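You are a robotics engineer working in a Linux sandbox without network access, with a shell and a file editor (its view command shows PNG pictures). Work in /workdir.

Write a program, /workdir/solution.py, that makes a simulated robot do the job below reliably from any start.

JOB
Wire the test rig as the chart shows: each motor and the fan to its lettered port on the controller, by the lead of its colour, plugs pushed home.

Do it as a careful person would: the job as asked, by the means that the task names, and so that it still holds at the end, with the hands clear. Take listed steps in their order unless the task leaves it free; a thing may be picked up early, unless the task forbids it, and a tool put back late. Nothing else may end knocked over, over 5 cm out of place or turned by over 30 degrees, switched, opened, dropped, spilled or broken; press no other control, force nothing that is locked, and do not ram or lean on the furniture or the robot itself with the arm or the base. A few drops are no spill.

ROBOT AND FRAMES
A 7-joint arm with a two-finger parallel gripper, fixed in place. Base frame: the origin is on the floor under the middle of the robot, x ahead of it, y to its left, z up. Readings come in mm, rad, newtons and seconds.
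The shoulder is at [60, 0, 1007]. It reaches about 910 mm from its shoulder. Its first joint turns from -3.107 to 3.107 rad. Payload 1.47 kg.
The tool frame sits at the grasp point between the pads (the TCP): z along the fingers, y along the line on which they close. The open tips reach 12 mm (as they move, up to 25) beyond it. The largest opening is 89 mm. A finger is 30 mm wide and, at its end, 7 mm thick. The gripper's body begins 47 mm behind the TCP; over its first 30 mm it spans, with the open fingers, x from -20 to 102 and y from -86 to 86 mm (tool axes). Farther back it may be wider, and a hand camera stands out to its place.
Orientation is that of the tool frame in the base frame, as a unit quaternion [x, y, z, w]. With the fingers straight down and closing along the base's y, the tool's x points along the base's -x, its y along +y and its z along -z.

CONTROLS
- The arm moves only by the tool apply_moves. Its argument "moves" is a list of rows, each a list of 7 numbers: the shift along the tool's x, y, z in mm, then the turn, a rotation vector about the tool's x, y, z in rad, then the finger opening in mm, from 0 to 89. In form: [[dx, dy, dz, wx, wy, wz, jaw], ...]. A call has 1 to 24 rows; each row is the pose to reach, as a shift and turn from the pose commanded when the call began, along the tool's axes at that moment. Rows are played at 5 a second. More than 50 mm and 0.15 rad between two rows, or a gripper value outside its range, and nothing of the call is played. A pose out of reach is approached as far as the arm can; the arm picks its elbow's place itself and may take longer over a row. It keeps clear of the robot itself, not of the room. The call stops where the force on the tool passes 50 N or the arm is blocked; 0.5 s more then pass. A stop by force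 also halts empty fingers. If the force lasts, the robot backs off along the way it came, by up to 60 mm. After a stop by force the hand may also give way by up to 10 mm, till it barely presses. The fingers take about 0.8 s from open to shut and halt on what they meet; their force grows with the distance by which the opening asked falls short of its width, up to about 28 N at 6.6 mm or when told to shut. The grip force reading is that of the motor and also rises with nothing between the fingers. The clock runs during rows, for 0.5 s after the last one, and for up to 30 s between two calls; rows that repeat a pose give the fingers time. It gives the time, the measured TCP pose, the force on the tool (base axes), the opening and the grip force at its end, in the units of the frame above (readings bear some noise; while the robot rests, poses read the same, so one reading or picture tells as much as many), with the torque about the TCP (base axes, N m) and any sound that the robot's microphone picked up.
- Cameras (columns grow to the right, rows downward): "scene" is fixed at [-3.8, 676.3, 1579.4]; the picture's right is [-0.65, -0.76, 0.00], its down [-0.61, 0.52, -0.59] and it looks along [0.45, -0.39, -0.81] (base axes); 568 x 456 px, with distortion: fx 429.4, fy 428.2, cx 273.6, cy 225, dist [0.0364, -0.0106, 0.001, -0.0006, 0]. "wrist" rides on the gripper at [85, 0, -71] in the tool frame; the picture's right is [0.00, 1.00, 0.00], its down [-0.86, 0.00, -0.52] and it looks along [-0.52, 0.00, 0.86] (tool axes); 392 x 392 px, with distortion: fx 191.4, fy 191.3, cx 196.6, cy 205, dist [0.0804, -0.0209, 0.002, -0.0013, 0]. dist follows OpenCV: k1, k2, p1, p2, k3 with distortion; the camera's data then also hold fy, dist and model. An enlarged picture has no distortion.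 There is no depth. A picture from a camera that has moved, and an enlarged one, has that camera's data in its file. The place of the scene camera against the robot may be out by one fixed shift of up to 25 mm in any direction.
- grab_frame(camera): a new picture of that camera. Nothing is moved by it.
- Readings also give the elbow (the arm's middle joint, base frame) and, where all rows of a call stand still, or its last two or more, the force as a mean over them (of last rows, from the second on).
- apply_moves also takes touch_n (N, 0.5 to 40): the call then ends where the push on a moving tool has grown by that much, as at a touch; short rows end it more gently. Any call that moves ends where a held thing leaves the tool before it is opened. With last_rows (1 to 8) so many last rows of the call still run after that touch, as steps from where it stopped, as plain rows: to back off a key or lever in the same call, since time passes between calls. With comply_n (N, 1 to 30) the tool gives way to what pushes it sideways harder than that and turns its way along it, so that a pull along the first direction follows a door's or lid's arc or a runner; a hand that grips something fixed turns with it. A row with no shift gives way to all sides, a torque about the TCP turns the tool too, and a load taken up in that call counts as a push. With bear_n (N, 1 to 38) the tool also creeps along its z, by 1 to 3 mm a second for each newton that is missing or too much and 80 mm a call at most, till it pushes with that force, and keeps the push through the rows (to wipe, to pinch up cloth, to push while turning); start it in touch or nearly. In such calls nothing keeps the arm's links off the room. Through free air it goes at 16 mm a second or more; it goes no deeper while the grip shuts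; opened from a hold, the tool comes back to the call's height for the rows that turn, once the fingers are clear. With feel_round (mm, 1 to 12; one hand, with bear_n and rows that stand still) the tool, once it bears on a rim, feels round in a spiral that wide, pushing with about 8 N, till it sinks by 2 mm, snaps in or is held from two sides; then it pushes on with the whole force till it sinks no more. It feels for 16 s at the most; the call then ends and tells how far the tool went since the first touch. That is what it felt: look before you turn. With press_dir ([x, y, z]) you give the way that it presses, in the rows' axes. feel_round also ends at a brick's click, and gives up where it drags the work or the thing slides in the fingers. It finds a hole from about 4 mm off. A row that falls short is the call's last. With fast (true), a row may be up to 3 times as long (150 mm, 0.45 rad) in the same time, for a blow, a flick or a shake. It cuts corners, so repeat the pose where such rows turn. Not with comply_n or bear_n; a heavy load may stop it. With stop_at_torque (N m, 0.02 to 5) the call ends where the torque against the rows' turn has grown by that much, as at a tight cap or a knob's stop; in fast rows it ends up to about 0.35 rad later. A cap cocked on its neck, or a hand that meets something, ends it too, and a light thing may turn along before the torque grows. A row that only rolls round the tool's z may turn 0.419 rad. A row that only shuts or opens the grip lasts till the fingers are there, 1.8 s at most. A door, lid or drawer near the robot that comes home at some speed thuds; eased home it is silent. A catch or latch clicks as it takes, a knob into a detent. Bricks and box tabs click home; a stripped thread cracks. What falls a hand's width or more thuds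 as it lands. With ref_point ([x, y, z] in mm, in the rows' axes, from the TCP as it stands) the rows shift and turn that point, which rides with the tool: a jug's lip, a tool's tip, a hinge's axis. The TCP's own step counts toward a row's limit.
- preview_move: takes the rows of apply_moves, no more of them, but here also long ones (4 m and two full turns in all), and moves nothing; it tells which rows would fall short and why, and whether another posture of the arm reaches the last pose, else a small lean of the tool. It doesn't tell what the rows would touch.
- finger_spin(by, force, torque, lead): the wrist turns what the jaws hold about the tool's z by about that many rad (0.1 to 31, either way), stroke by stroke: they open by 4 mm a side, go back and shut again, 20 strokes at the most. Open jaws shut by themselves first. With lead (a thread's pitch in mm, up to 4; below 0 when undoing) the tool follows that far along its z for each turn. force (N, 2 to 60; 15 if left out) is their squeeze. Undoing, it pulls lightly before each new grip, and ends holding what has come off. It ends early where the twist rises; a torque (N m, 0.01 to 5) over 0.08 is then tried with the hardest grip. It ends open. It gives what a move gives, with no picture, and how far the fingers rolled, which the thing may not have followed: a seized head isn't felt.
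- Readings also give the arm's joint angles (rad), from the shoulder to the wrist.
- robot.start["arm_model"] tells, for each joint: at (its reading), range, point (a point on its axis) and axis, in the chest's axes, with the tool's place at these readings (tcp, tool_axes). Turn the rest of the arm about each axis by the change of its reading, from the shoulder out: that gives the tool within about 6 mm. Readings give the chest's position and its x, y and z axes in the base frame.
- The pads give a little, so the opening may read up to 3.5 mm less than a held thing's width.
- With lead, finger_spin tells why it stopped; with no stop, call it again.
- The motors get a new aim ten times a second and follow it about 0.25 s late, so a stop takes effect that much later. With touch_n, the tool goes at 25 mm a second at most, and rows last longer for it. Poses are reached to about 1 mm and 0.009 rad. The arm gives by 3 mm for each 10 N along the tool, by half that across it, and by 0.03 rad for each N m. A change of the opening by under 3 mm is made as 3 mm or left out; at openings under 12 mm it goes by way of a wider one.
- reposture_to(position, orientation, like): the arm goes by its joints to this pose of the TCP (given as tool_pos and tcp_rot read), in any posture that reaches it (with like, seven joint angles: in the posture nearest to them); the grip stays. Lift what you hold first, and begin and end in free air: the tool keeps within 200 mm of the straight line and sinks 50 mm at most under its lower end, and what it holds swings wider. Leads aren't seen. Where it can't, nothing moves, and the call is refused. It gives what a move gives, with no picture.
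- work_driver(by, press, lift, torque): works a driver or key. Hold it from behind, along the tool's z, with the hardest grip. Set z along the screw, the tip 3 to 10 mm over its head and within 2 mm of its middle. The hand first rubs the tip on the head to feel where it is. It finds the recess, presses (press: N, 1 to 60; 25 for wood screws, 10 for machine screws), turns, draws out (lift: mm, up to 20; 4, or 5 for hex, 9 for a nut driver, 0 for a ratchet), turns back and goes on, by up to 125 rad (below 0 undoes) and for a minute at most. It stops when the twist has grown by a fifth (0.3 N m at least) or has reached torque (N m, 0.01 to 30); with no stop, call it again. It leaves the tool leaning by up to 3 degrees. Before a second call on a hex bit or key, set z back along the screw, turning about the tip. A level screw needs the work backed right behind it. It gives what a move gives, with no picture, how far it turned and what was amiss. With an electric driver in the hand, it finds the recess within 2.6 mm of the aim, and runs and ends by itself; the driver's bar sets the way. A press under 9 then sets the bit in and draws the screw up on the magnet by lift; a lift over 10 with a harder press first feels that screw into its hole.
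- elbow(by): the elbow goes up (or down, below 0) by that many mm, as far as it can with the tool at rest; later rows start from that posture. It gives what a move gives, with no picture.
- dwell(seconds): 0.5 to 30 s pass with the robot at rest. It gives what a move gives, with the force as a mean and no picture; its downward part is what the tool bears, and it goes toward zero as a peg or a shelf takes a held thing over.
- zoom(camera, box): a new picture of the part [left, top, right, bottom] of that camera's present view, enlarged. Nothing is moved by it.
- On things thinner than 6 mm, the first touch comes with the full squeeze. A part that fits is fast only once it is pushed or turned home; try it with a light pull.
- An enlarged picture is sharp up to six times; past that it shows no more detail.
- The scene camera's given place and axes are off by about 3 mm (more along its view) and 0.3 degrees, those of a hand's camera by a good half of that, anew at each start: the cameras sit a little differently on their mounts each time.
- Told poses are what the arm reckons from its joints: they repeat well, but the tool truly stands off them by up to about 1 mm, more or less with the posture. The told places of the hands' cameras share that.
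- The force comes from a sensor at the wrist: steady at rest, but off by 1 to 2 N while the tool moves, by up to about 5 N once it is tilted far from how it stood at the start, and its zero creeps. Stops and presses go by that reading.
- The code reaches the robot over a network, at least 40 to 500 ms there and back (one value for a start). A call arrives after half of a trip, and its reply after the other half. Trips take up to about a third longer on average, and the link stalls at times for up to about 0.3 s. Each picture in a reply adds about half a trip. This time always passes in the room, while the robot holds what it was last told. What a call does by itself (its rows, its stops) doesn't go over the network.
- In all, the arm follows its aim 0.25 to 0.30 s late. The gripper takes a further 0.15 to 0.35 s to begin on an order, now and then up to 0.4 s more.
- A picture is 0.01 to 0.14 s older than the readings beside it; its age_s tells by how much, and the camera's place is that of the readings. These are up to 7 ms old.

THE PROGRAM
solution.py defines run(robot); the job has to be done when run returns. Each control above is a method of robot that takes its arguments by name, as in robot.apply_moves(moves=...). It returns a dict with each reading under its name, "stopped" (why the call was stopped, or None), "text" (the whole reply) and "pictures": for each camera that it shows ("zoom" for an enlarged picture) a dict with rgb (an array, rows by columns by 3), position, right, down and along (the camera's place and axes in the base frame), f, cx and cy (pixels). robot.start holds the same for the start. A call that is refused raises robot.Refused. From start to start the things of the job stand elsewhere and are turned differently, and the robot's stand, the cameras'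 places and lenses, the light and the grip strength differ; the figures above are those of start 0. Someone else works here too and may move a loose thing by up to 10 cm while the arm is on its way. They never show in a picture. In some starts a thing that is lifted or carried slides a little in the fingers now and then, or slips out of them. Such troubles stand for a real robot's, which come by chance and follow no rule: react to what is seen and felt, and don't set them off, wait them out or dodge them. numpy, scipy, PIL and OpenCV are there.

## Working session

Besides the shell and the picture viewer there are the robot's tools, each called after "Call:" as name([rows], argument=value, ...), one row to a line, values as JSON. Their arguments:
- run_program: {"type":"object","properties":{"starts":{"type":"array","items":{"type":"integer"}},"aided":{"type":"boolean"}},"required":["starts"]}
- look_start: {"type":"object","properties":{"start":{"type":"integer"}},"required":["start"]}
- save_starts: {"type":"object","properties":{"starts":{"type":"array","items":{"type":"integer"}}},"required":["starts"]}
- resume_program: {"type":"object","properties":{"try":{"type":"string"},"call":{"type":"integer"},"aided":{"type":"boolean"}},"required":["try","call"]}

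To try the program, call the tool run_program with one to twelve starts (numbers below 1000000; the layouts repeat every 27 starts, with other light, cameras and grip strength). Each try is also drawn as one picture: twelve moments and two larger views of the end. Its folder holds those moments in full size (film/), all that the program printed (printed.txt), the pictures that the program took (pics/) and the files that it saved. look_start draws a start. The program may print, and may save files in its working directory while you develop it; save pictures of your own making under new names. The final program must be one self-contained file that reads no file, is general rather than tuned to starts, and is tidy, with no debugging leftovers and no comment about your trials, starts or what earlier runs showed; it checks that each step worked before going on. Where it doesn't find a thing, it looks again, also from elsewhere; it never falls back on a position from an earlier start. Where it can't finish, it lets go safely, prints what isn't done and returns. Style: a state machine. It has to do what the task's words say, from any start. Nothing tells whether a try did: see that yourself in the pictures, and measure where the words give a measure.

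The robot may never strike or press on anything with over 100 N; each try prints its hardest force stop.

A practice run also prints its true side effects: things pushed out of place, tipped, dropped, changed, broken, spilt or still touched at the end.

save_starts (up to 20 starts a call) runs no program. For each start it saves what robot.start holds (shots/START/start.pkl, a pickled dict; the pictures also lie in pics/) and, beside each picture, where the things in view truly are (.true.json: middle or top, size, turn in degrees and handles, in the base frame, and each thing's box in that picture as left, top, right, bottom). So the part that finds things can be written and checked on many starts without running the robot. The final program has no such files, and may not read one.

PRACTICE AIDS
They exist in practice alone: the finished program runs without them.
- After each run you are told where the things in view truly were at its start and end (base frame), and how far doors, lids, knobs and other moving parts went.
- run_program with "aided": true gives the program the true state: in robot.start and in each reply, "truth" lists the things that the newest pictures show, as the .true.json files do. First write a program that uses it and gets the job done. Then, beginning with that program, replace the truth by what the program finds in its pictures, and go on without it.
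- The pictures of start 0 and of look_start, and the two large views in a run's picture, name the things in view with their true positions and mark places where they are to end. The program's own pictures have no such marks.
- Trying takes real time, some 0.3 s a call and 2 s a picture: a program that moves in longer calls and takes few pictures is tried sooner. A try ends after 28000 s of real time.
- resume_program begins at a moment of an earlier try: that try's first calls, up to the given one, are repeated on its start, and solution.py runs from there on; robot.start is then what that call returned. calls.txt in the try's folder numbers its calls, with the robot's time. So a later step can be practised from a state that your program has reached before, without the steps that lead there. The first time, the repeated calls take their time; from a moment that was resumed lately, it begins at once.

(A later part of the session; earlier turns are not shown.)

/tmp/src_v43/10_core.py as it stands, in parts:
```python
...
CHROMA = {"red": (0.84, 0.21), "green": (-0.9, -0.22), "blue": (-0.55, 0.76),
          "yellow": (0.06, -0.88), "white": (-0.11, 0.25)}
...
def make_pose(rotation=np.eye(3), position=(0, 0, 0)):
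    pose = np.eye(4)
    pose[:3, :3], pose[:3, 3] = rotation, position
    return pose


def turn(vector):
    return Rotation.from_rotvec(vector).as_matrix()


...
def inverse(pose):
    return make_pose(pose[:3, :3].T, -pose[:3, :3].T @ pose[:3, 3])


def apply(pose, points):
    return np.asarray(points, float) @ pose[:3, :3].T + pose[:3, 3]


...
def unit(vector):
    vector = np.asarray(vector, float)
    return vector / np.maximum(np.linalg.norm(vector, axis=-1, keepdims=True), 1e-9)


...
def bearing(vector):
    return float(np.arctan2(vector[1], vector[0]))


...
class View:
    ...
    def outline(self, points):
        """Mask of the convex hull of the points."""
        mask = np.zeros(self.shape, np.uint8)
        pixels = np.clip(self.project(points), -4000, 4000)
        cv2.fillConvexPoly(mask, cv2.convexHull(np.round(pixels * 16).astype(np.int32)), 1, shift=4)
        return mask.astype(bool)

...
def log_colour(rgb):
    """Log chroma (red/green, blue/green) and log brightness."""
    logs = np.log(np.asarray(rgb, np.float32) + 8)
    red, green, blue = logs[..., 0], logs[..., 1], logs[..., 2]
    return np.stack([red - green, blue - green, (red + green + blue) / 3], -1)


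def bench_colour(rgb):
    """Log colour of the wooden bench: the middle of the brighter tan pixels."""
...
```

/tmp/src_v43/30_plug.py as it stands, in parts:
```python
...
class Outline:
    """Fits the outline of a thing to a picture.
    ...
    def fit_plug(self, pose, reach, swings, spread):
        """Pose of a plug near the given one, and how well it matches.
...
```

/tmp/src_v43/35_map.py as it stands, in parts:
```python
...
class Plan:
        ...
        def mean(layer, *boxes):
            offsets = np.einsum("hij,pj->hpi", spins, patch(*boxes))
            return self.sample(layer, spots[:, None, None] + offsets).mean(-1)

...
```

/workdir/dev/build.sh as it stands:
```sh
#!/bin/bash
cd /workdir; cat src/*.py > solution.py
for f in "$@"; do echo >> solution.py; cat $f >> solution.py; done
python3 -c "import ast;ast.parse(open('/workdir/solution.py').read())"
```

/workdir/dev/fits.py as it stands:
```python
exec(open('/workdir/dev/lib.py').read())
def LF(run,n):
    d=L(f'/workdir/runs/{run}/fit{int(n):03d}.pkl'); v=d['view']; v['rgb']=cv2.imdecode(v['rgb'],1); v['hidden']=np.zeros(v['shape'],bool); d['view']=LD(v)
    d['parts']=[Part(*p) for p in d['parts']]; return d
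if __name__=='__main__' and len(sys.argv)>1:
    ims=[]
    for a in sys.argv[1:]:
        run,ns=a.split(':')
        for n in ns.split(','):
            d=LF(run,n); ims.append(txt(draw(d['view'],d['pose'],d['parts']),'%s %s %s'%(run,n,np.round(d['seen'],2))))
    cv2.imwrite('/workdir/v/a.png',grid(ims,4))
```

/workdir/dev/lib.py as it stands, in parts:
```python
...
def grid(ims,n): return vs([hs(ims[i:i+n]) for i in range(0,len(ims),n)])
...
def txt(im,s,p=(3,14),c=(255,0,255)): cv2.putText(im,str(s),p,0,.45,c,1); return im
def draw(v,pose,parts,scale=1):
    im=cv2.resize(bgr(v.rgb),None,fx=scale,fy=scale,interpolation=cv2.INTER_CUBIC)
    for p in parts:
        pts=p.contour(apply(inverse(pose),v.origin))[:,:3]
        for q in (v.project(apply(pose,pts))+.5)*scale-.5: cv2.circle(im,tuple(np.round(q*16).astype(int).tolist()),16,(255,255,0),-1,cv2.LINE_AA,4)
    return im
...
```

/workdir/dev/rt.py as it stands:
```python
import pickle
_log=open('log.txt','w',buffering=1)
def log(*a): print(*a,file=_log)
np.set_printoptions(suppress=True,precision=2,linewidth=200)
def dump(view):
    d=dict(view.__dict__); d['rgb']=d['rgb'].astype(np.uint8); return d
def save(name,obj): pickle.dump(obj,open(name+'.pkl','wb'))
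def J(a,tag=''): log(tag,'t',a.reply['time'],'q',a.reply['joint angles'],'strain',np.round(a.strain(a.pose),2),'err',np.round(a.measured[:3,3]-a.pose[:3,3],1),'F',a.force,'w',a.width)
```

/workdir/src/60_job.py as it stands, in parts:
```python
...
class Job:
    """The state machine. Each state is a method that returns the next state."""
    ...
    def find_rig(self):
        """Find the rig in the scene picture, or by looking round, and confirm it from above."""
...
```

```bash
cd /workdir; cat dev/lib.py | head -40; cat > /tmp/t1.py <<'EOF'
import sys; sys.argv=sys.argv[:1]
exec(open('/workdir/dev/fits.py').read())
ims=[]
for run,n in (('047_start91',4),('047_start91',5),('047_start91',60),('047_start91',64)):
    d=LF(run,n); o=Outline(d['view'],d['parts'],d['screens'])
    g=d['guess']; print(run,n,d['args'], np.round((inverse(d['tool'])@g)[:3],2))
    res=[]
    for pv in (0,-12,12,-24,24,-38,38,-52,52,-66,66,-80,80):
        p,m=o.fit_plug(g@make_pose(turn([0,np.radians(pv),0])),*d['args'])
        r=inverse(d['tool'])@p
        res.append((m,p)); print('  ',pv,'%.2f'%m,np.round(r[:3,3],1),'pitch %.0f'%np.degrees(np.arctan2(r[2,0],r[0,0])))
    m,p=max(res,key=lambda r:r[0]); ims.append(txt(draw(d['view'],p,d['parts']),'%s %.2f'%(n,m)))
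cv2.imwrite('/workdir/v/a.png',grid(ims,4))
EOF
python3 /tmp/t1.py
```

```text
import glob,sys,pickle,json,time,os
for _f in sorted(glob.glob('/workdir/src/*.py')): exec(compile(open(_f).read(),_f,'exec'))
sys.path.insert(0,'/workdir/dev')
def hs(ims):
    h=max(i.shape[0] for i in ims); return np.hstack([np.pad(i,((0,h-i.shape[0]),(0,4),(0,0))) for i in ims])
def vs(ims):
    w=max(i.shape[1] for i in ims); return np.vstack([np.pad(i,((0,4),(0,w-i.shape[1]),(0,0))) for i in ims])
def grid(ims,n): return vs([hs(ims[i:i+n]) for i in range(0,len(ims),n)])
def bgr(rgb): return np.ascontiguousarray(np.clip(rgb,0,255).astype(np.uint8)[...,::-1])
def LV(p):
    c=json.load(open(p[:-4]+'.json')); c['rgb']=cv2.imread(p)[...,::-1].copy(); return View(c)
def L(p): return pickle.load(open(p,'rb'))
def LD(d):
    v=View.__new__(View); v.__dict__.update(d); v.rgb=v.rgb.astype(np.float32); return v
def txt(im,s,p=(3,14),c=(255,0,255)): cv2.putText(im,str(s),p,0,.45,c,1); return im
def draw(v,pose,parts,scale=1):
    im=cv2.resize(bgr(v.rgb),None,fx=scale,fy=scale,interpolation=cv2.INTER_CUBIC)
    for p in parts:
        pts=p.contour(apply(inverse(pose),v.origin))[:,:3]
        for q in (v.project(apply(pose,pts))+.5)*scale-.5: cv2.circle(im,tuple(np.round(q*16).astype(int).tolist()),16,(255,255,0),-1,cv2.LINE_AA,4)
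    return im
np.set_printoptions(suppress=True,precision=2,linewidth=200)
047_start91 4 (8, ((1, 6), (0, 12), (2, 3)), (1, 1, 1, 0.1, 0.1, 0.05)) [[ 1.   -0.    0.07  8.56]
 [-0.   -1.   -0.    0.26]
 [ 0.07  0.   -1.   21.54]]
   0 0.58 [ 9.5  0.  21.7] pitch 0
   -12 0.54 [ 8.7  0.2 21.1] pitch -12
   12 0.47 [ 7.1 -3.  20.5] pitch 21
   -24 0.40 [ 5.9  1.6 18.9] pitch -20
   24 0.47 [ 7.1 -3.  20.5] pitch 21
   -38 0.46 [ 8.4  2.1 20.9] pitch -33
   38 0.59 [ 5.9  3.4 19.4] pitch 43
   -52 0.55 [10.1  2.  23.1] pitch -49
   52 0.63 [ 5.9 -1.  19.2] pitch 44
   -66 0.50 [ 9.3 -0.1 22.4] pitch -66
   66 0.55 [ 7.7  1.3 20.6] pitch 62
   -80 0.39 [ 7.7  0.4 20.5] pitch -82
   80 0.53 [ 6.6  4.9 19.8] pitch 86
047_start91 5 (8, ((1, 6), (0, 12), (2, 3)), (1, 1, 1, 0.1, 0.1, 0.05)) [[ 1.   -0.    0.07  8.56]
 [-0.   -1.   -0.    0.26]
 [ 0.07  0.   -1.   21.54]]
   0 0.00 [ 9.   0.4 21.4] pitch 6
   -12 0.00 [ 8.2  0.3 20.6] pitch -5
   12 0.00 [ 8.9  0.4 21.3] pitch 7
   -24 0.73 [ 9.6  0.3 22.1] pitch -13
   24 0.00 [ 6.9  0.  19.8] pitch 31
   -38 0.46 [ 8.9  1.3 21.8] pitch -35
   38 0.00 [ 6.  -3.2 19.5] pitch 48
   -52 0.48 [10.   1.6 23. ] pitch -46
   52 0.00 [ 6.   4.5 19.3] pitch 49
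   -66 0.52 [ 9.8 -1.8 22.8] pitch -64
   66 0.00 [ 6.3 -0.8 19.6] pitch 78
   -80 0.00 [ 8.4 -1.4 20.7] pitch -79
   80 0.00 [ 6.9  5.1 20.1] pitch 88
047_start91 60 (8, ((1, 6), (0, 12), (2, 3)), (1, 1, 1, 0.1, 0.1, 0.05)) [[ 1.   -0.    0.07  9.01]
 [-0.   -1.   -0.    0.  ]
 [ 0.07  0.   -1.   21.51]]
   0 0.00 [ 8.9  0.1 22.1] pitch -2
   -12 0.00 [ 8.9  0.1 22.1] pitch -2
   12 0.00 [ 8.   0.2 20.7] pitch 7
   -24 0.00 [ 8.1  0.2 21.3] pitch -14
   24 0.00 [ 7.4  0.1 19.9] pitch 17
   -38 0.00 [ 4.5  1.4 18. ] pitch -29
   38 0.00 [ 5.9  0.4 18.5] pitch 40
   -52 0.58 [10.   1.1 22.7] pitch -51
   52 0.00 [ 5.2 -0.2 18.5] pitch 54
   -66 0.00 [ 8.7  0.7 20.7] pitch -71
   66 0.00 [ 7.3 -0.4 20.2] pitch 70
   -80 0.00 [ 8.1  0.7 20.1] pitch -76
   80 0.00 [ 6.3 -0.7 19.3] pitch 88
047_start91 64 (8, ((1, 6), (0, 12), (2, 3)), (1, 1, 1, 0.1, 0.1, 0.05)) [[ 1.   -0.    0.07  8.65]
 [-0.   -1.   -0.01 -0.  ]
 [ 0.07  0.01 -1.   21.22]]
   0 0.86 [ 8.4  0.1 21.4] pitch 4
   -12 0.86 [ 8.5  0.1 21.3] pitch 3
   12 0.56 [ 9.   0.2 21.6] pitch 16
   -24 0.57 [ 7.1  0.2 20.2] pitch -15
   24 0.56 [ 9.1 -0.2 21.5] pitch 17
   -38 0.60 [ 6.   1.5 18.1] pitch -31
   38 0.50 [ 8.  -0.4 21.6] pitch 49
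   -52 0.44 [ 9.8 -0.4 22.6] pitch -49
   52 0.52 [ 8.6 -0.4 21.7] pitch 58
   -66 0.63 [ 7.   0.9 19.2] pitch -66
   66 0.50 [ 9.1 -0.  21.5] pitch 70
   -80 0.52 [ 7.7  1.  20.8] pitch -77
   80 0.45 [ 9.  -0.7 21.5] pitch 77
```

View /workdir/v/a.png

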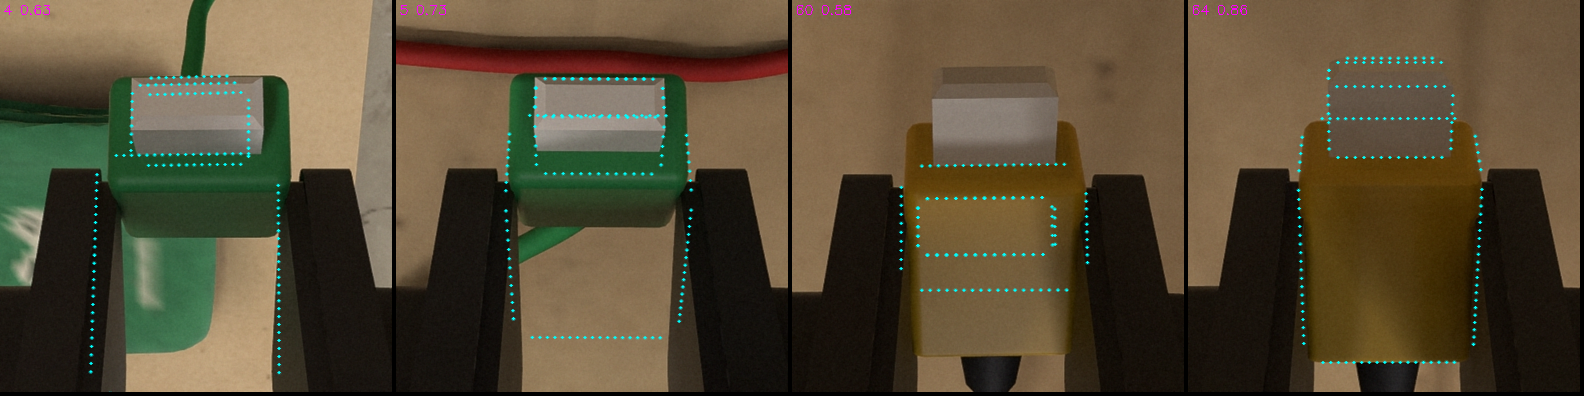

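```bash
cd /workdir; cat > /tmp/t2.py <<'EOF'
import sys; sys.argv=sys.argv[:1]
exec(open('/workdir/dev/fits.py').read())
import collections
rows=[]
H=np.array(list(CHROMA.values())); names=list(CHROMA)
def share(chroma,name,scales):
    c=np.concatenate([s*H for s in scales]); idx=np.tile(np.arange(5),len(scales))
    return np.mean(idx[np.linalg.norm(chroma[:,None]-c,axis=-1).argmin(1)]==names.index(name))
def hue(chroma,name):
    return np.mean((chroma@unit(H).T).argmax(1)==names.index(name))
for f in sorted(glob.glob('/workdir/runs/047_*/fit*.pkl')):
    run=f.split('/')[-2]; n=int(f[-7:-4]); d=LF(run,n)
    pose=d['guess'] if (run,n)==('047_start91',60) else d['pose']
    v=d['view']; smooth=cv2.GaussianBlur(v.rgb,(0,0),.8); col=log_colour(smooth)-bench_colour(v.rgb)
    ch=col[v.outline(apply(pose,d['parts'][0].vertices))][::7,:2]; name=d['parts'][0].colour
    kind='seat' if len(d['parts'])==1 else 'held' if d['screens'] else 'look'
    rows.append((share(ch,name,[.8]),share(ch,name,[.8,.4]),run,n,name,kind,d['seen'],np.median(ch,0)))
for r in sorted(rows,key=lambda r:r[0])[:25]: print('%.2f %.2f'%r[:2],*r[2:6],'%.2f'%r[6],r[7])
print(len(rows))
EOF
python3 /tmp/t2.py
```

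```text
0.31 0.50 047_start91 60 yellow held 0.58 [-0.   -0.13]
0.35 0.44 047_start91 5 green held 0.73 [-0.15 -0.01]
0.55 0.59 047_start91 4 green held 0.63 [-0.41 -0.08]
0.57 0.90 047_start100 51 yellow look 1.00 [ 0.02 -0.28]
0.61 0.62 047_start88 26 red look 0.93 [0.71 0.22]
0.62 0.90 047_start91 59 yellow look 1.00 [ 0.03 -0.3 ]
0.66 0.86 047_start103 46 yellow held 0.93 [ 0.04 -0.37]
0.66 0.84 047_start91 52 yellow held 1.00 [ 0.05 -0.39]
0.68 0.90 047_start100 52 yellow held 0.99 [ 0.04 -0.37]
0.69 0.86 047_start91 51 yellow look 1.00 [ 0.03 -0.31]
0.72 0.84 047_start95 47 yellow held 0.99 [ 0.07 -0.5 ]
0.72 0.90 047_start103 50 yellow held 0.91 [ 0.04 -0.38]
0.75 0.75 047_start105 33 red look 0.95 [0.52 0.26]
0.77 0.91 047_start106 45 yellow look 1.00 [ 0.03 -0.34]
0.77 0.89 047_start102 47 yellow held 0.96 [ 0.05 -0.46]
0.77 0.77 047_start91 38 red look 0.93 [0.62 0.26]
0.77 0.87 047_start103 45 yellow look 1.00 [ 0.04 -0.35]
0.78 0.91 047_start103 49 yellow look 1.00 [ 0.03 -0.34]
0.78 0.86 047_start101 47 yellow held 0.79 [ 0.07 -0.61]
0.78 0.90 047_start101 55 yellow held 0.86 [ 0.05 -0.42]
0.79 0.81 047_start95 33 red look 0.95 [0.41 0.28]
0.81 0.91 047_start106 46 yellow held 0.96 [ 0.05 -0.42]
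0.82 0.86 047_start95 46 yellow look 1.00 [ 0.03 -0.35]
0.83 0.86 047_start99 51 yellow held 0.85 [ 0.08 -0.65]
0.83 0.84 047_start88 32 red look 0.92 [0.79 0.21]
953
```

```bash
cd /workdir; cat > dev/x_scan.py <<'EOF'
def run(robot):
    j=Job(robot); j.searches=1
    state=j.find_rig
    while state==j.find_rig or state==j.let_go:
        try: state=state()
        except Exception as e:
            log('EXC',repr(e)); state=j.let_go
        log(j.searches,j.arm.reply['time'],state and state.__name__,j.rig is not None and (j.rig[:3,3],np.degrees(bearing(j.rig[:3,0]))))
    for k in (3,4,5,6,7):
        j.searches=k; 
        try: state=j.find_rig()
        except Exception as e: log('EXC',repr(e))
        log(' alt',j.searches,j.arm.reply['time'],state and state.__name__,(j.rig[:3,3],np.degrees(bearing(j.rig[:3,0]))))
EOF
dev/build.sh dev/rt.py dev/x_scan.py
```

```text
(no output)
```

Call:
run_program(starts=[96,97,100])

```text
start 96: the program ran to its end; ended at 56 s after 24 calls; force stops 0; side effects: none; picture: runs/048_start96/film.png
truly, at the start (base frame, mm): red lead middle [342.0, 261.0, 743.0]; red plug middle [161.0, 443.0, 746.0], turned 44.0 degrees; red plug middle [531.0, 88.0, 746.0], turned -128.0 degrees; green lead middle [182.0, 384.0, 743.0]; green plug middle [65.0, 520.0, 746.0], turned 41.0 degrees; green plug middle [298.0, 248.0, 746.0], turned -139.0 degrees; blue lead middle [562.0, 47.0, 743.0]; blue plug middle [402.0, 126.0, 746.0], turned 64.0 degrees; blue plug middle [723.0, -33.0, 746.0], turned -116.0 degrees; yellow lead middle [553.0, 413.0, 743.0]; yellow plug middle [395.0, 615.0, 746.0], turned 42.0 degrees; yellow plug middle [700.0, 203.0, 746.0], turned -146.0 degrees; white lead middle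 [554.0, 469.0, 742.0]; white plug middle [366.0, 679.0, 746.0], turned 42.0 degrees; white plug middle [742.0, 258.0, 746.0], turned -138.0 degrees
truly, at the end (base frame, mm): red lead middle [342.0, 261.0, 743.0]; red plug middle [161.0, 443.0, 746.0], turned 44.0 degrees; red plug middle [531.0, 88.0, 746.0], turned -128.0 degrees; green lead middle [182.0, 384.0, 743.0]; green plug middle [65.0, 520.0, 746.0], turned 41.0 degrees; green plug middle [298.0, 248.0, 746.0], turned -139.0 degrees; blue lead middle [562.0, 47.0, 743.0]; blue plug middle [402.0, 126.0, 746.0], turned 64.0 degrees; blue plug middle [723.0, -33.0, 746.0], turned -116.0 degrees; yellow lead middle [553.0, 413.0, 743.0]; yellow plug middle [395.0, 615.0, 746.0], turned 42.0 degrees; yellow plug middle [700.0, 203.0, 746.0], turned -146.0 degrees; white lead middle [554.0, 469.0, 742.0]; white plug middle [366.0, 679.0, 746.0], turned 42.0 degrees; white plug middle [742.0, 258.0, 746.0], turned -138.0 degrees

start 97: the program ran to its end; ended at 60 s after 24 calls; force stops 0; side effects: none; picture: runs/048_start97/film.png
truly, at the start (base frame, mm): red lead middle [430.0, -90.0, 742.0]; red plug middle [453.0, 165.0, 746.0], turned -5.0 degrees; red plug middle [406.0, -345.0, 746.0], turned 175.0 degrees; green lead middle [410.0, 73.0, 743.0]; green plug middle [413.0, 252.0, 746.0], turned -1.0 degrees; green plug middle [406.0, -106.0, 746.0], turned 179.0 degrees; blue lead middle [322.0, -349.0, 743.0]; blue plug middle [343.0, -171.0, 746.0], turned -7.0 degrees; blue plug middle [301.0, -526.0, 746.0], turned 173.0 degrees; yellow lead middle [580.0, -182.0, 743.0]; yellow plug middle [597.0, 73.0, 746.0], turned -4.0 degrees; yellow plug middle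 [563.0, -438.0, 746.0], turned 176.0 degrees; white lead middle [657.0, -251.0, 742.0]; white plug middle [639.0, 31.0, 746.0], turned 4.0 degrees; white plug middle [675.0, -532.0, 746.0], turned -176.0 degrees
truly, at the end (base frame, mm): red lead middle [430.0, -90.0, 742.0]; red plug middle [453.0, 165.0, 746.0], turned -5.0 degrees; red plug middle [406.0, -345.0, 746.0], turned 175.0 degrees; green lead middle [410.0, 73.0, 743.0]; green plug middle [413.0, 252.0, 746.0], turned -1.0 degrees; green plug middle [406.0, -106.0, 746.0], turned 179.0 degrees; blue lead middle [322.0, -349.0, 743.0]; blue plug middle [343.0, -171.0, 746.0], turned -7.0 degrees; blue plug middle [301.0, -526.0, 746.0], turned 173.0 degrees; yellow lead middle [580.0, -182.0, 743.0]; yellow plug middle [597.0, 73.0, 746.0], turned -4.0 degrees; yellow plug middle [563.0, -438.0, 746.0], turned 176.0 degrees; white lead middle [657.0, -251.0, 742.0]; white plug middle [639.0, 31.0, 746.0], turned 4.0 degrees; white plug middle [675.0, -532.0, 746.0], turned -176.0 degrees

start 100: the program ran to its end; ended at 53 s after 24 calls; force stops 0; side effects: none; picture: runs/048_start100/film.png
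truly, at the start (base frame, mm): red lead middle [590.0, 38.0, 742.0]; red plug middle [623.0, 292.0, 746.0], turned -7.0 degrees; red plug middle [557.0, -217.0, 746.0], turned 173.0 degrees; green lead middle [478.0, 154.0, 743.0]; green plug middle [491.0, 332.0, 746.0], turned -4.0 degrees; green plug middle [464.0, -25.0, 746.0], turned 176.0 degrees; blue lead middle [508.0, -306.0, 743.0]; blue plug middle [474.0, -131.0, 746.0], turned 11.0 degrees; blue plug middle [544.0, -482.0, 746.0], turned -169.0 degrees; yellow lead middle [764.0, -138.0, 743.0]; yellow plug middle [720.0, 114.0, 746.0], turned 10.0 degrees; yellow plug middle [809.0, -391.0, 746.0], turned -170.0 degrees; white lead middle [765.0, 19.0, 742.0]; white plug middle [706.0, 294.0, 746.0], turned 12.0 degrees; white plug middle [824.0, -257.0, 746.0], turned -168.0 degrees
truly, at the end (base frame, mm): red lead middle [590.0, 38.0, 742.0]; red plug middle [623.0, 292.0, 746.0], turned -7.0 degrees; red plug middle [557.0, -217.0, 746.0], turned 173.0 degrees; green lead middle [478.0, 154.0, 743.0]; green plug middle [491.0, 332.0, 746.0], turned -4.0 degrees; green plug middle [464.0, -25.0, 746.0], turned 176.0 degrees; blue lead middle [508.0, -306.0, 743.0]; blue plug middle [474.0, -131.0, 746.0], turned 11.0 degrees; blue plug middle [544.0, -482.0, 746.0], turned -169.0 degrees; yellow lead middle [764.0, -138.0, 743.0]; yellow plug middle [720.0, 114.0, 746.0], turned 10.0 degrees; yellow plug middle [809.0, -391.0, 746.0], turned -170.0 degrees; white lead middle [765.0, 19.0, 742.0]; white plug middle [706.0, 294.0, 746.0], turned 12.0 degrees; white plug middle [824.0, -257.0, 746.0], turned -168.0 degrees
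```

```bash
cd /workdir; cat runs/048_start*/log.txt; dev/build.sh dev/rt.py dev/trace.py
```

```text
2 7.9 calibrate (array([620.98, -84.46, 740.  ]), np.float64(-89.97235768588114))
 alt 4 16.5 calibrate (array([621.15, -84.62, 740.  ]), np.float64(-89.99943825697603))
 alt 5 24.9 calibrate (array([621.46, -84.41, 740.  ]), np.float64(-89.98120633774946))
 alt 6 33.3 calibrate (array([620.83, -83.82, 740.  ]), np.float64(-89.96876968478281))
 alt 7 42.7 calibrate (array([620.71, -83.33, 740.  ]), np.float64(-90.51917267886992))
 alt 8 52.8 calibrate (array([621.44, -85.16, 740.  ]), np.float64(-89.94751774375183))
2 8.3 calibrate (array([424.93, 307.36, 740.  ]), np.float64(-44.96139452345702))
 alt 4 18.3 find_rig (array([ -14.7 , -855.25,  740.  ]), np.float64(-170.25021280848907))
 alt 5 28.3 calibrate (array([424.27, 307.49, 740.  ]), np.float64(-44.890224944630525))
 alt 6 37.6 calibrate (array([424.17, 307.16, 740.  ]), np.float64(-44.93236738614912))
 alt 7 45.9 calibrate (array([424.85, 306.95, 740.  ]), np.float64(-44.98357955635385))
 alt 8 56.2 find_rig (array([ -38.1 , -911.81,  740.  ]), np.float64(-175.58121879803338))
2 8.8 calibrate (array([ 468.94, -182.41,  740.  ]), np.float64(-89.74533695017055))
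 alt 4 18.1 calibrate (array([ 468.93, -182.48,  740.  ]), np.float64(-89.77938476563102))
 alt 5 28.6 calibrate (array([ 468.9 , -183.28,  740.  ]), np.float64(-89.7625269939582))
 alt 6 37.6 calibrate (array([ 468.81, -182.7 ,  740.  ]), np.float64(-89.81705215800444))
 alt 7 47.9 calibrate (array([ 469.04, -180.91,  740.  ]), np.float64(-89.71309995834598))
 alt 8 59.0 calibrate (array([ 469.19, -182.37,  740.  ]), np.float64(-89.81178565881797))
```

Call:
run_program(starts=[107,108,109,110,111,112,113,114,115,116,117,158])

```text
start 107: the program ran to its end; ended at 678 s after 442 calls; force stops 0; side effects: none; picture: runs/049_start107/film.png
truly, at the start (base frame, mm): red lead middle [381.0, -126.0, 742.0]; red plug middle [405.0, 129.0, 746.0], turned -5.0 degrees; red plug middle [357.0, -382.0, 746.0], turned 175.0 degrees; green lead middle [360.0, 39.0, 743.0]; green plug middle [364.0, 218.0, 746.0], turned -1.0 degrees; green plug middle [356.0, -140.0, 746.0], turned 179.0 degrees; blue lead middle [475.0, -458.0, 743.0]; blue plug middle [492.0, -280.0, 746.0], turned -5.0 degrees; blue plug middle [458.0, -637.0, 746.0], turned 175.0 degrees; yellow lead middle [707.0, -199.0, 743.0]; yellow plug middle [733.0, 56.0, 746.0], turned -6.0 degrees; yellow plug middle [674.0, -454.0, 746.0], turned 170.0 degrees; white lead middle [696.0, -108.0, 742.0]; white plug middle [712.0, 174.0, 746.0], turned -3.0 degrees; white plug middle [673.0, -389.0, 746.0], turned 173.0 degrees
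truly, at the end (base frame, mm): red lead middle [401.0, -67.0, 755.0]; red plug middle [508.0, 90.0, 780.0], turned -89.0 degrees; red plug middle [508.0, -225.0, 780.0], turned -90.0 degrees; green lead middle [417.0, -51.0, 764.0]; green plug middle [508.0, 5.0, 780.0], turned -90.0 degrees; green plug middle [508.0, -105.0, 780.0], turned -90.0 degrees; blue lead middle [419.0, -321.0, 759.0]; blue plug middle [508.0, -375.0, 780.0], turned -91.0 degrees; blue plug middle [508.0, -265.0, 780.0], turned -90.0 degrees; yellow lead middle [403.0, -298.0, 755.0]; yellow plug middle [508.0, -145.0, 780.0], turned -89.0 degrees; yellow plug middle [507.0, -460.0, 780.0], turned -90.0 degrees; white lead middle [404.0, -351.0, 756.0]; white plug middle [508.0, -185.0, 780.0], turned -90.0 degrees; white plug middle [509.0, -550.0, 780.0], turned -90.0 degrees

start 108: the program ran to its end; ended at 844 s after 529 calls; force stops 0; side effects: none; picture: runs/049_start108/film.png
truly, at the start (base frame, mm): red lead middle [351.0, 368.0, 742.0]; red plug middle [162.0, 541.0, 746.0], turned 47.0 degrees; red plug middle [540.0, 194.0, 746.0], turned -133.0 degrees; green lead middle [346.0, 426.0, 743.0]; green plug middle [230.0, 563.0, 746.0], turned 40.0 degrees; green plug middle [461.0, 290.0, 746.0], turned -140.0 degrees; blue lead middle [517.0, 125.0, 743.0]; blue plug middle [388.0, 249.0, 746.0], turned 46.0 degrees; blue plug middle [646.0, 1.0, 746.0], turned -134.0 degrees; yellow lead middle [597.0, 372.0, 743.0]; yellow plug middle [406.0, 542.0, 746.0], turned 48.0 degrees; yellow plug middle [790.0, 202.0, 746.0], turned -130.0 degrees; white lead middle [547.0, 472.0, 742.0]; white plug middle [356.0, 680.0, 746.0], turned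 42.0 degrees; white plug middle [737.0, 264.0, 746.0], turned -136.0 degrees; folded green t-shirt middle [58.0, 751.0, 771.0], turned -44.0 degrees
truly, at the end (base frame, mm): red lead middle [332.0, 308.0, 755.0]; red plug middle [518.0, 271.0, 781.0], turned -46.0 degrees; red plug middle [296.0, 493.0, 780.0], turned -44.0 degrees; green lead middle [332.0, 327.0, 760.0]; green plug middle [433.0, 356.0, 780.0], turned -45.0 degrees; green plug middle [356.0, 433.0, 780.0], turned -45.0 degrees; blue lead middle [523.0, 135.0, 761.0]; blue plug middle [546.0, 243.0, 780.0], turned -45.0 degrees; blue plug middle [624.0, 165.0, 780.0], turned -45.0 degrees; yellow lead middle [501.0, 139.0, 756.0]; yellow plug middle [685.0, 105.0, 780.0], turned -45.0 degrees; yellow plug middle [462.0, 327.0, 780.0], turned -45.0 degrees; white lead middle [536.0, 96.0, 754.0]; white plug middle [748.0, 41.0, 780.0], turned -45.0 degrees; white plug middle [490.0, 299.0, 780.0], turned -45.0 degrees

start 109: the program ran to its end; ended at 772 s after 436 calls; force stops 0; side effects: none; picture: runs/049_start109/film.png
truly, at the start (base frame, mm): red lead middle [440.0, 248.0, 743.0]; red plug middle [251.0, 420.0, 746.0], turned 48.0 degrees; red plug middle [633.0, 78.0, 746.0], turned -130.0 degrees; green lead middle [294.0, 425.0, 743.0]; green plug middle [151.0, 532.0, 746.0], turned 53.0 degrees; green plug middle [437.0, 317.0, 746.0], turned -127.0 degrees; blue lead middle [573.0, 91.0, 743.0]; blue plug middle [413.0, 170.0, 746.0], turned 64.0 degrees; blue plug middle [735.0, 15.0, 746.0], turned -115.0 degrees; yellow lead middle [570.0, 401.0, 743.0]; yellow plug middle [378.0, 571.0, 746.0], turned 49.0 degrees; yellow plug middle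 [762.0, 232.0, 746.0], turned -131.0 degrees; white lead middle [662.0, 392.0, 742.0]; white plug middle [464.0, 593.0, 746.0], turned 44.0 degrees; white plug middle [859.0, 190.0, 746.0], turned -136.0 degrees
truly, at the end (base frame, mm): red lead middle [356.0, 302.0, 754.0]; red plug middle [296.0, 493.0, 780.0], turned -44.0 degrees; red plug middle [518.0, 271.0, 780.0], turned -45.0 degrees; green lead middle [330.0, 329.0, 762.0]; green plug middle [433.0, 356.0, 780.0], turned -45.0 degrees; green plug middle [355.0, 433.0, 781.0], turned -45.0 degrees; blue lead middle [511.0, 155.0, 760.0]; blue plug middle [547.0, 242.0, 780.0], turned -46.0 degrees; blue plug middle [624.0, 165.0, 781.0], turned -45.0 degrees; yellow lead middle [495.0, 146.0, 755.0]; yellow plug middle [462.0, 327.0, 780.0], turned -45.0 degrees; yellow plug middle [684.0, 104.0, 781.0], turned -45.0 degrees; white lead middle [536.0, 104.0, 754.0]; white plug middle [490.0, 299.0, 780.0], turned -45.0 degrees; white plug middle [748.0, 41.0, 781.0], turned -45.0 degrees

start 110: the program ran to its end; ended at 916 s after 519 calls; force stops 0; side effects: none; picture: runs/049_start110/film.png
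truly, at the start (base frame, mm): red lead middle [329.0, 228.0, 742.0]; red plug middle [127.0, 386.0, 746.0], turned 52.0 degrees; red plug middle [530.0, 70.0, 746.0], turned -128.0 degrees; green lead middle [123.0, 435.0, 743.0]; green plug middle [-5.0, 560.0, 746.0], turned 46.0 degrees; green plug middle [251.0, 309.0, 746.0], turned -134.0 degrees; blue lead middle [505.0, 143.0, 743.0]; blue plug middle [388.0, 278.0, 746.0], turned 41.0 degrees; blue plug middle [623.0, 8.0, 746.0], turned -139.0 degrees; yellow lead middle [474.0, 442.0, 743.0]; yellow plug middle [288.0, 619.0, 746.0], turned 46.0 degrees; yellow plug middle [660.0, 265.0, 746.0], turned -134.0 degrees; white lead middle [539.0, 427.0, 742.0]; white plug middle [335.0, 622.0, 746.0], turned 46.0 degrees; white plug middle [743.0, 232.0, 746.0], turned -134.0 degrees
truly, at the end (base frame, mm): red lead middle [236.0, 336.0, 755.0]; red plug middle [190.0, 529.0, 780.0], turned -44.0 degrees; red plug middle [412.0, 306.0, 781.0], turned -44.0 degrees; green lead middle [225.0, 365.0, 763.0]; green plug middle [249.0, 469.0, 780.0], turned -45.0 degrees; green plug middle [327.0, 391.0, 780.0], turned -44.0 degrees; blue lead middle [399.0, 205.0, 765.0]; blue plug middle [440.0, 278.0, 780.0], turned -46.0 degrees; blue plug middle [518.0, 200.0, 781.0], turned -46.0 degrees; yellow lead middle [394.0, 173.0, 755.0]; yellow plug middle [578.0, 140.0, 780.0], turned -45.0 degrees; yellow plug middle [355.0, 363.0, 780.0], turned -45.0 degrees; white lead middle [430.0, 136.0, 755.0]; white plug middle [384.0, 335.0, 781.0], turned -45.0 degrees; white plug middle [642.0, 77.0, 780.0], turned -45.0 degrees

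start 111: the program ran to its end; ended at 714 s after 501 calls; force stops 0; side effects: none; picture: runs/049_start111/film.png
truly, at the start (base frame, mm): red lead middle [439.0, 274.0, 742.0]; red plug middle [278.0, 474.0, 746.0], turned 40.0 degrees; red plug middle [606.0, 79.0, 746.0], turned -138.0 degrees; green lead middle [352.0, 335.0, 744.0]; green plug middle [206.0, 439.0, 746.0], turned 55.0 degrees; green plug middle [498.0, 233.0, 747.0], turned -122.0 degrees; blue lead middle [518.0, 134.0, 743.0]; blue plug middle [394.0, 263.0, 746.0], turned 44.0 degrees; blue plug middle [643.0, 6.0, 746.0], turned -136.0 degrees; yellow lead middle [660.0, 321.0, 743.0]; yellow plug middle [462.0, 485.0, 746.0], turned 52.0 degrees; yellow plug middle [853.0, 152.0, 746.0], turned -132.0 degrees; white lead middle [477.0, 495.0, 742.0]; white plug middle [292.0, 707.0, 746.0], turned 41.0 degrees; white plug middle [663.0, 284.0, 746.0], turned -139.0 degrees
truly, at the end (base frame, mm): red lead middle [350.0, 299.0, 754.0]; red plug middle [296.0, 493.0, 780.0], turned -44.0 degrees; red plug middle [518.0, 271.0, 780.0], turned -44.0 degrees; green lead middle [330.0, 328.0, 761.0]; green plug middle [433.0, 356.0, 781.0], turned -45.0 degrees; green plug middle [355.0, 433.0, 780.0], turned -45.0 degrees; blue lead middle [508.0, 163.0, 763.0]; blue plug middle [546.0, 242.0, 780.0], turned -46.0 degrees; blue plug middle [624.0, 165.0, 780.0], turned -45.0 degrees; yellow lead middle [495.0, 146.0, 755.0]; yellow plug middle [462.0, 327.0, 780.0], turned -45.0 degrees; yellow plug middle [684.0, 105.0, 780.0], turned -45.0 degrees; white lead middle [535.0, 104.0, 755.0]; white plug middle [490.0, 299.0, 781.0], turned -45.0 degrees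; white plug middle [748.0, 41.0, 780.0], turned -45.0 degrees

start 112: the program ran to its end; ended at 751 s after 549 calls; force stops 0; side effects: none; picture: runs/049_start112/film.png
truly, at the start (base frame, mm): red lead middle [574.0, 74.0, 742.0]; red plug middle [583.0, 331.0, 746.0], turned -2.0 degrees; red plug middle [566.0, -182.0, 746.0], turned 176.0 degrees; green lead middle [468.0, 200.0, 743.0]; green plug middle [472.0, 379.0, 746.0], turned -1.0 degrees; green plug middle [463.0, 21.0, 746.0], turned 179.0 degrees; blue lead middle [529.0, -298.0, 743.0]; blue plug middle [524.0, -120.0, 746.0], turned 8.0 degrees; yellow lead middle [761.0, -56.0, 743.0]; yellow plug middle [751.0, 200.0, 746.0], turned 2.0 degrees; yellow plug middle [772.0, -313.0, 746.0], turned -178.0 degrees; white lead middle [794.0, 76.0, 742.0]; white plug middle [740.0, 353.0, 746.0], turned 11.0 degrees; white plug middle [848.0, -201.0, 746.0], turned -169.0 degrees
truly, at the end (base frame, mm): red lead middle [502.0, 83.0, 754.0]; red plug middle [608.0, 240.0, 780.0], turned -89.0 degrees; red plug middle [608.0, -75.0, 779.0], turned -90.0 degrees; green lead middle [517.0, 99.0, 763.0]; green plug middle [607.0, 155.0, 780.0], turned -90.0 degrees; green plug middle [608.0, 45.0, 780.0], turned -90.0 degrees; blue lead middle [515.0, -174.0, 762.0]; blue plug middle [608.0, -115.0, 780.0], turned -90.0 degrees; blue plug middle [608.0, -225.0, 780.0], turned -90.0 degrees; yellow lead middle [503.0, -146.0, 756.0]; yellow plug middle [608.0, 5.0, 779.0], turned -90.0 degrees; yellow plug middle [608.0, -310.0, 780.0], turned -91.0 degrees; white lead middle [498.0, -211.0, 755.0]; white plug middle [608.0, -35.0, 780.0], turned -90.0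 degrees; white plug middle [609.0, -400.0, 780.0], turned -90.0 degrees

start 113: the program ran to its end; ended at 663 s after 464 calls; force stops 0; side effects: none; picture: runs/049_start113/film.png
truly, at the start (base frame, mm): red lead middle [398.0, 202.0, 743.0]; red plug middle [179.0, 335.0, 746.0], turned 59.0 degrees; red plug middle [616.0, 67.0, 746.0], turned -121.0 degrees; green lead middle [172.0, 355.0, 743.0]; green plug middle [44.0, 480.0, 746.0], turned 45.0 degrees; green plug middle [299.0, 229.0, 746.0], turned -135.0 degrees; blue lead middle [488.0, 16.0, 743.0]; blue plug middle [355.0, 137.0, 746.0], turned 48.0 degrees; blue plug middle [621.0, -103.0, 746.0], turned -132.0 degrees; yellow lead middle [578.0, 355.0, 743.0]; yellow plug middle [381.0, 520.0, 748.0], turned 51.0 degrees; yellow plug middle [773.0, 188.0, 746.0], turned -130.0 degrees; white lead middle [492.0, 408.0, 742.0]; white plug middle [310.0, 623.0, 746.0], turned 40.0 degrees; white plug middle [675.0, 193.0, 746.0], turned -140.0 degrees
truly, at the end (base frame, mm): red lead middle [285.0, 300.0, 757.0]; red plug middle [225.0, 493.0, 780.0], turned -44.0 degrees; red plug middle [448.0, 271.0, 780.0], turned -45.0 degrees; green lead middle [256.0, 337.0, 763.0]; green plug middle [285.0, 433.0, 780.0], turned -46.0 degrees; green plug middle [362.0, 356.0, 780.0], turned -45.0 degrees; blue lead middle [440.0, 156.0, 760.0]; blue plug middle [475.0, 243.0, 780.0], turned -47.0 degrees; blue plug middle [554.0, 165.0, 780.0], turned -46.0 degrees; yellow lead middle [433.0, 137.0, 755.0]; yellow plug middle [614.0, 104.0, 781.0], turned -45.0 degrees; yellow plug middle [391.0, 327.0, 781.0], turned -44.0 degrees; white lead middle [463.0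, 103.0, 756.0]; white plug middle [420.0, 299.0, 780.0], turned -45.0 degrees; white plug middle [678.0, 41.0, 781.0], turned -45.0 degrees

start 114: the program ran to its end; ended at 1099 s after 651 calls; force stops 0; side effects: none; picture: runs/049_start114/film.png
truly, at the start (base frame, mm): red lead middle [259.0, -318.0, 742.0]; red plug middle [458.0, -159.0, 746.0], turned -58.0 degrees; red plug middle [79.0, -500.0, 746.0], turned 136.0 degrees; green lead middle [349.0, -191.0, 743.0]; green plug middle [490.0, -80.0, 746.0], turned -52.0 degrees; green plug middle [209.0, -302.0, 746.0], turned 128.0 degrees; blue lead middle [72.0, -457.0, 743.0]; blue plug middle [228.0, -369.0, 746.0], turned -63.0 degrees; blue plug middle [-81.0, -549.0, 746.0], turned 120.0 degrees; yellow lead middle [326.0, -517.0, 743.0]; yellow plug middle [479.0, -317.0, 746.0], turned -46.0 degrees; yellow plug middle [185.0, -727.0, 746.0], turned 142.0 degrees; white lead middle [435.0, -393.0, 742.0]; white plug middle [610.0, -172.0, 746.0], turned -37.0 degrees; white plug middle [250.0, -606.0, 746.0], turned 137.0 degrees
truly, at the end (base frame, mm): red lead middle [267.0, -240.0, 755.0]; red plug middle [235.0, -412.0, 781.0], turned -136.0 degrees; red plug middle [458.0, -190.0, 780.0], turned -134.0 degrees; green lead middle [291.0, -228.0, 764.0]; green plug middle [398.0, -249.0, 781.0], turned -136.0 degrees; green plug middle [320.0, -327.0, 780.0], turned -133.0 degrees; blue lead middle [104.0, -417.0, 759.0]; blue plug middle [129.0, -518.0, 780.0], turned -136.0 degrees; blue plug middle [207.0, -440.0, 780.0], turned -136.0 degrees; yellow lead middle [112.0, -387.0, 753.0]; yellow plug middle [292.0, -355.0, 781.0], turned -135.0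 degrees; yellow plug middle [69.0, -578.0, 780.0], turned -135.0 degrees; white lead middle [57.0, -431.0, 755.0]; white plug middle [6.0, -642.0, 780.0], turned -136.0 degrees; white plug middle [264.0, -384.0, 780.0], turned -135.0 degrees

start 115: the program ran to its end; ended at 1450 s after 853 calls; force stops 0; side effects: none; picture: runs/049_start115/film.png
truly, at the start (base frame, mm): red lead middle [475.0, -91.0, 742.0]; red plug middle [487.0, 165.0, 746.0], turned -3.0 degrees; red plug middle [463.0, -347.0, 746.0], turned 177.0 degrees; green lead middle [402.0, 8.0, 743.0]; green plug middle [395.0, 187.0, 746.0], turned 2.0 degrees; green plug middle [408.0, -170.0, 746.0], turned -178.0 degrees; blue lead middle [388.0, -334.0, 743.0]; blue plug middle [354.0, -158.0, 746.0], turned 11.0 degrees; blue plug middle [423.0, -510.0, 746.0], turned -169.0 degrees; yellow lead middle [625.0, -199.0, 743.0]; yellow plug middle [623.0, -455.0, 746.0], turned 180.0 degrees; white lead middle [693.0, -172.0, 742.0]; white plug middle [703.0, 110.0, 746.0], turned -2.0 degrees; white plug middle [682.0, -453.0, 746.0], turned 178.0 degrees
truly, at the end (base frame, mm): red lead middle [423.0, -62.0, 761.0]; red plug middle [508.0, -225.0, 780.0], turned -91.0 degrees; red plug middle [508.0, 90.0, 780.0], turned 90.0 degrees; green lead middle [418.0, -51.0, 760.0]; green plug middle [508.0, 5.0, 780.0], turned -91.0 degrees; green plug middle [508.0, -105.0, 780.0], turned -89.0 degrees; blue lead middle [417.0, -311.0, 760.0]; blue plug middle [507.0, -264.0, 779.0], turned -92.0 degrees; blue plug middle [508.0, -375.0, 780.0], turned -90.0 degrees; yellow lead middle [402.0, -297.0, 754.0]; yellow plug middle [508.0, -145.0, 780.0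], turned -89.0 degrees; yellow plug middle [508.0, -460.0, 780.0], turned -91.0 degrees; white lead middle [404.0, -354.0, 756.0]; white plug middle [508.0, -185.0, 780.0], turned -90.0 degrees; white plug middle [508.0, -550.0, 780.0], turned -90.0 degrees

start 116: the program ran to its end; ended at 713 s after 508 calls; force stops 0; side effects: none; picture: runs/049_start116/film.png
truly, at the start (base frame, mm): red lead middle [451.0, 274.0, 742.0]; red plug middle [290.0, 474.0, 746.0], turned 39.0 degrees; red plug middle [613.0, 75.0, 746.0], turned -141.0 degrees; green lead middle [280.0, 318.0, 743.0]; green plug middle [169.0, 459.0, 746.0], turned 38.0 degrees; green plug middle [389.0, 177.0, 746.0], turned -142.0 degrees; blue lead middle [582.0, 10.0, 743.0]; blue plug middle [447.0, 128.0, 746.0], turned 49.0 degrees; blue plug middle [717.0, -107.0, 746.0], turned -131.0 degrees; yellow lead middle [659.0, 316.0, 743.0]; yellow plug middle [466.0, 485.0, 746.0], turned 49.0 degrees; yellow plug middle [852.0, 147.0, 746.0], turned -131.0 degrees; white lead middle [611.0, 456.0, 742.0]; white plug middle [396.0, 638.0, 746.0], turned 50.0 degrees; white plug middle [827.0, 275.0, 746.0], turned -130.0 degrees
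truly, at the end (base frame, mm): red lead middle [344.0, 300.0, 753.0]; red plug middle [296.0, 493.0, 780.0], turned -45.0 degrees; red plug middle [518.0, 271.0, 780.0], turned -45.0 degrees; green lead middle [332.0, 329.0, 764.0]; green plug middle [355.0, 433.0, 780.0], turned -45.0 degrees; green plug middle [434.0, 355.0, 780.0], turned -45.0 degrees; blue lead middle [507.0, 166.0, 764.0]; blue plug middle [547.0, 242.0, 780.0], turned -46.0 degrees; blue plug middle [624.0, 165.0, 780.0], turned -45.0 degrees; yellow lead middle [495.0, 146.0, 755.0]; yellow plug middle [462.0, 327.0, 780.0], turned -45.0 degrees; yellow plug middle [684.0, 104.0, 780.0], turned -45.0 degrees; white lead middle [534.0, 107.0, 755.0]; white plug middle [490.0, 299.0, 780.0], turned -45.0 degrees; white plug middle [748.0, 41.0, 780.0], turned -45.0 degrees

start 117: the program ran to its end; ended at 862 s after 491 calls; force stops 0; side effects: none; picture: runs/049_start117/film.png
truly, at the start (base frame, mm): red lead middle [381.0, 286.0, 742.0]; red plug middle [214.0, 481.0, 746.0], turned 40.0 degrees; red plug middle [547.0, 91.0, 746.0], turned -140.0 degrees; green lead middle [198.0, 331.0, 743.0]; green plug middle [76.0, 462.0, 746.0], turned 43.0 degrees; green plug middle [320.0, 200.0, 746.0], turned -137.0 degrees; blue lead middle [642.0, 52.0, 743.0]; blue plug middle [505.0, 167.0, 746.0], turned 50.0 degrees; blue plug middle [780.0, -62.0, 746.0], turned -130.0 degrees; yellow lead middle [641.0, 307.0, 743.0]; yellow plug middle [501.0, 521.0, 746.0], turned 32.0 degrees; yellow plug middle [787.0, 96.0, 746.0], turned -145.0 degrees; white lead middle [564.0, 423.0, 742.0]; white plug middle [390.0, 645.0, 746.0], turned 38.0 degrees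; white plug middle [738.0, 201.0, 746.0], turned -142.0 degrees
truly, at the end (base frame, mm): red lead middle [295.0, 272.0, 754.0]; red plug middle [260.0, 458.0, 780.0], turned -45.0 degrees; red plug middle [483.0, 235.0, 780.0], turned -46.0 degrees; green lead middle [296.0, 294.0, 764.0]; green plug middle [320.0, 398.0, 780.0], turned -45.0 degrees; green plug middle [398.0, 320.0, 780.0], turned -45.0 degrees; blue lead middle [486.0, 103.0, 760.0]; blue plug middle [511.0, 207.0, 780.0], turned -46.0 degrees; blue plug middle [589.0, 129.0, 780.0], turned -45.0 degrees; yellow lead middle [464.0, 103.0, 754.0]; yellow plug middle [649.0, 69.0, 780.0], turned -45.0 degrees; yellow plug middle [426.0, 292.0, 780.0], turned -45.0 degrees; white lead middle [504.0, 54.0, 756.0]; white plug middle [713.0, 6.0, 780.0], turned -45.0 degrees; white plug middle [455.0, 264.0, 781.0], turned -45.0 degrees

start 158: the program ran to its end; ended at 1178 s after 611 calls; force stops 0; side effects: none; picture: runs/049_start158/film.png
truly, at the start (base frame, mm): red lead middle [307.0, 341.0, 743.0]; red plug middle [108.0, 503.0, 746.0], turned 50.0 degrees; red plug middle [508.0, 182.0, 746.0], turned -128.0 degrees; green lead middle [158.0, 459.0, 743.0]; green plug middle [4.0, 550.0, 746.0], turned 59.0 degrees; green plug middle [312.0, 367.0, 746.0], turned -121.0 degrees; blue lead middle [533.0, 109.0, 743.0]; blue plug middle [408.0, 237.0, 746.0], turned 46.0 degrees; blue plug middle [652.0, -25.0, 746.0], turned -141.0 degrees; yellow lead middle [539.0, 398.0, 743.0]; yellow plug middle [346.0, 567.0, 746.0], turned 49.0 degrees; yellow plug middle [732.0, 229.0, 746.0], turned -131.0 degrees; white lead middle [603.0, 407.0, 744.0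]; white plug middle [424.0, 623.0, 747.0], turned 47.0 degrees; white plug middle [786.0, 194.0, 746.0], turned -139.0 degrees; wiring chart middle [707.0, 507.0, 873.0], turned -32.0 degrees
truly, at the end (base frame, mm): red lead middle [262.0, 307.0, 753.0]; red plug middle [447.0, 271.0, 780.0], turned -45.0 degrees; red plug middle [225.0, 493.0, 780.0], turned -44.0 degrees; green lead middle [263.0, 326.0, 779.0]; green plug middle [285.0, 433.0, 781.0], turned -45.0 degrees; green plug middle [363.0, 355.0, 780.0], turned -44.0 degrees; blue lead middle [455.0, 139.0, 759.0]; blue plug middle [554.0, 164.0, 780.0], turned -45.0 degrees; blue plug middle [476.0, 243.0, 780.0], turned -45.0 degrees; yellow lead middle [425.0, 144.0, 754.0]; yellow plug middle [391.0, 327.0, 780.0], turned -45.0 degrees; yellow plug middle [614.0, 105.0, 780.0], turned -45.0 degrees; white lead middle [505.0, 90.0, 755.0]; white plug middle [678.0, 41.0, 780.0], turned -45.0 degrees; white plug middle [420.0, 299.0, 780.0], turned -45.0 degrees
```

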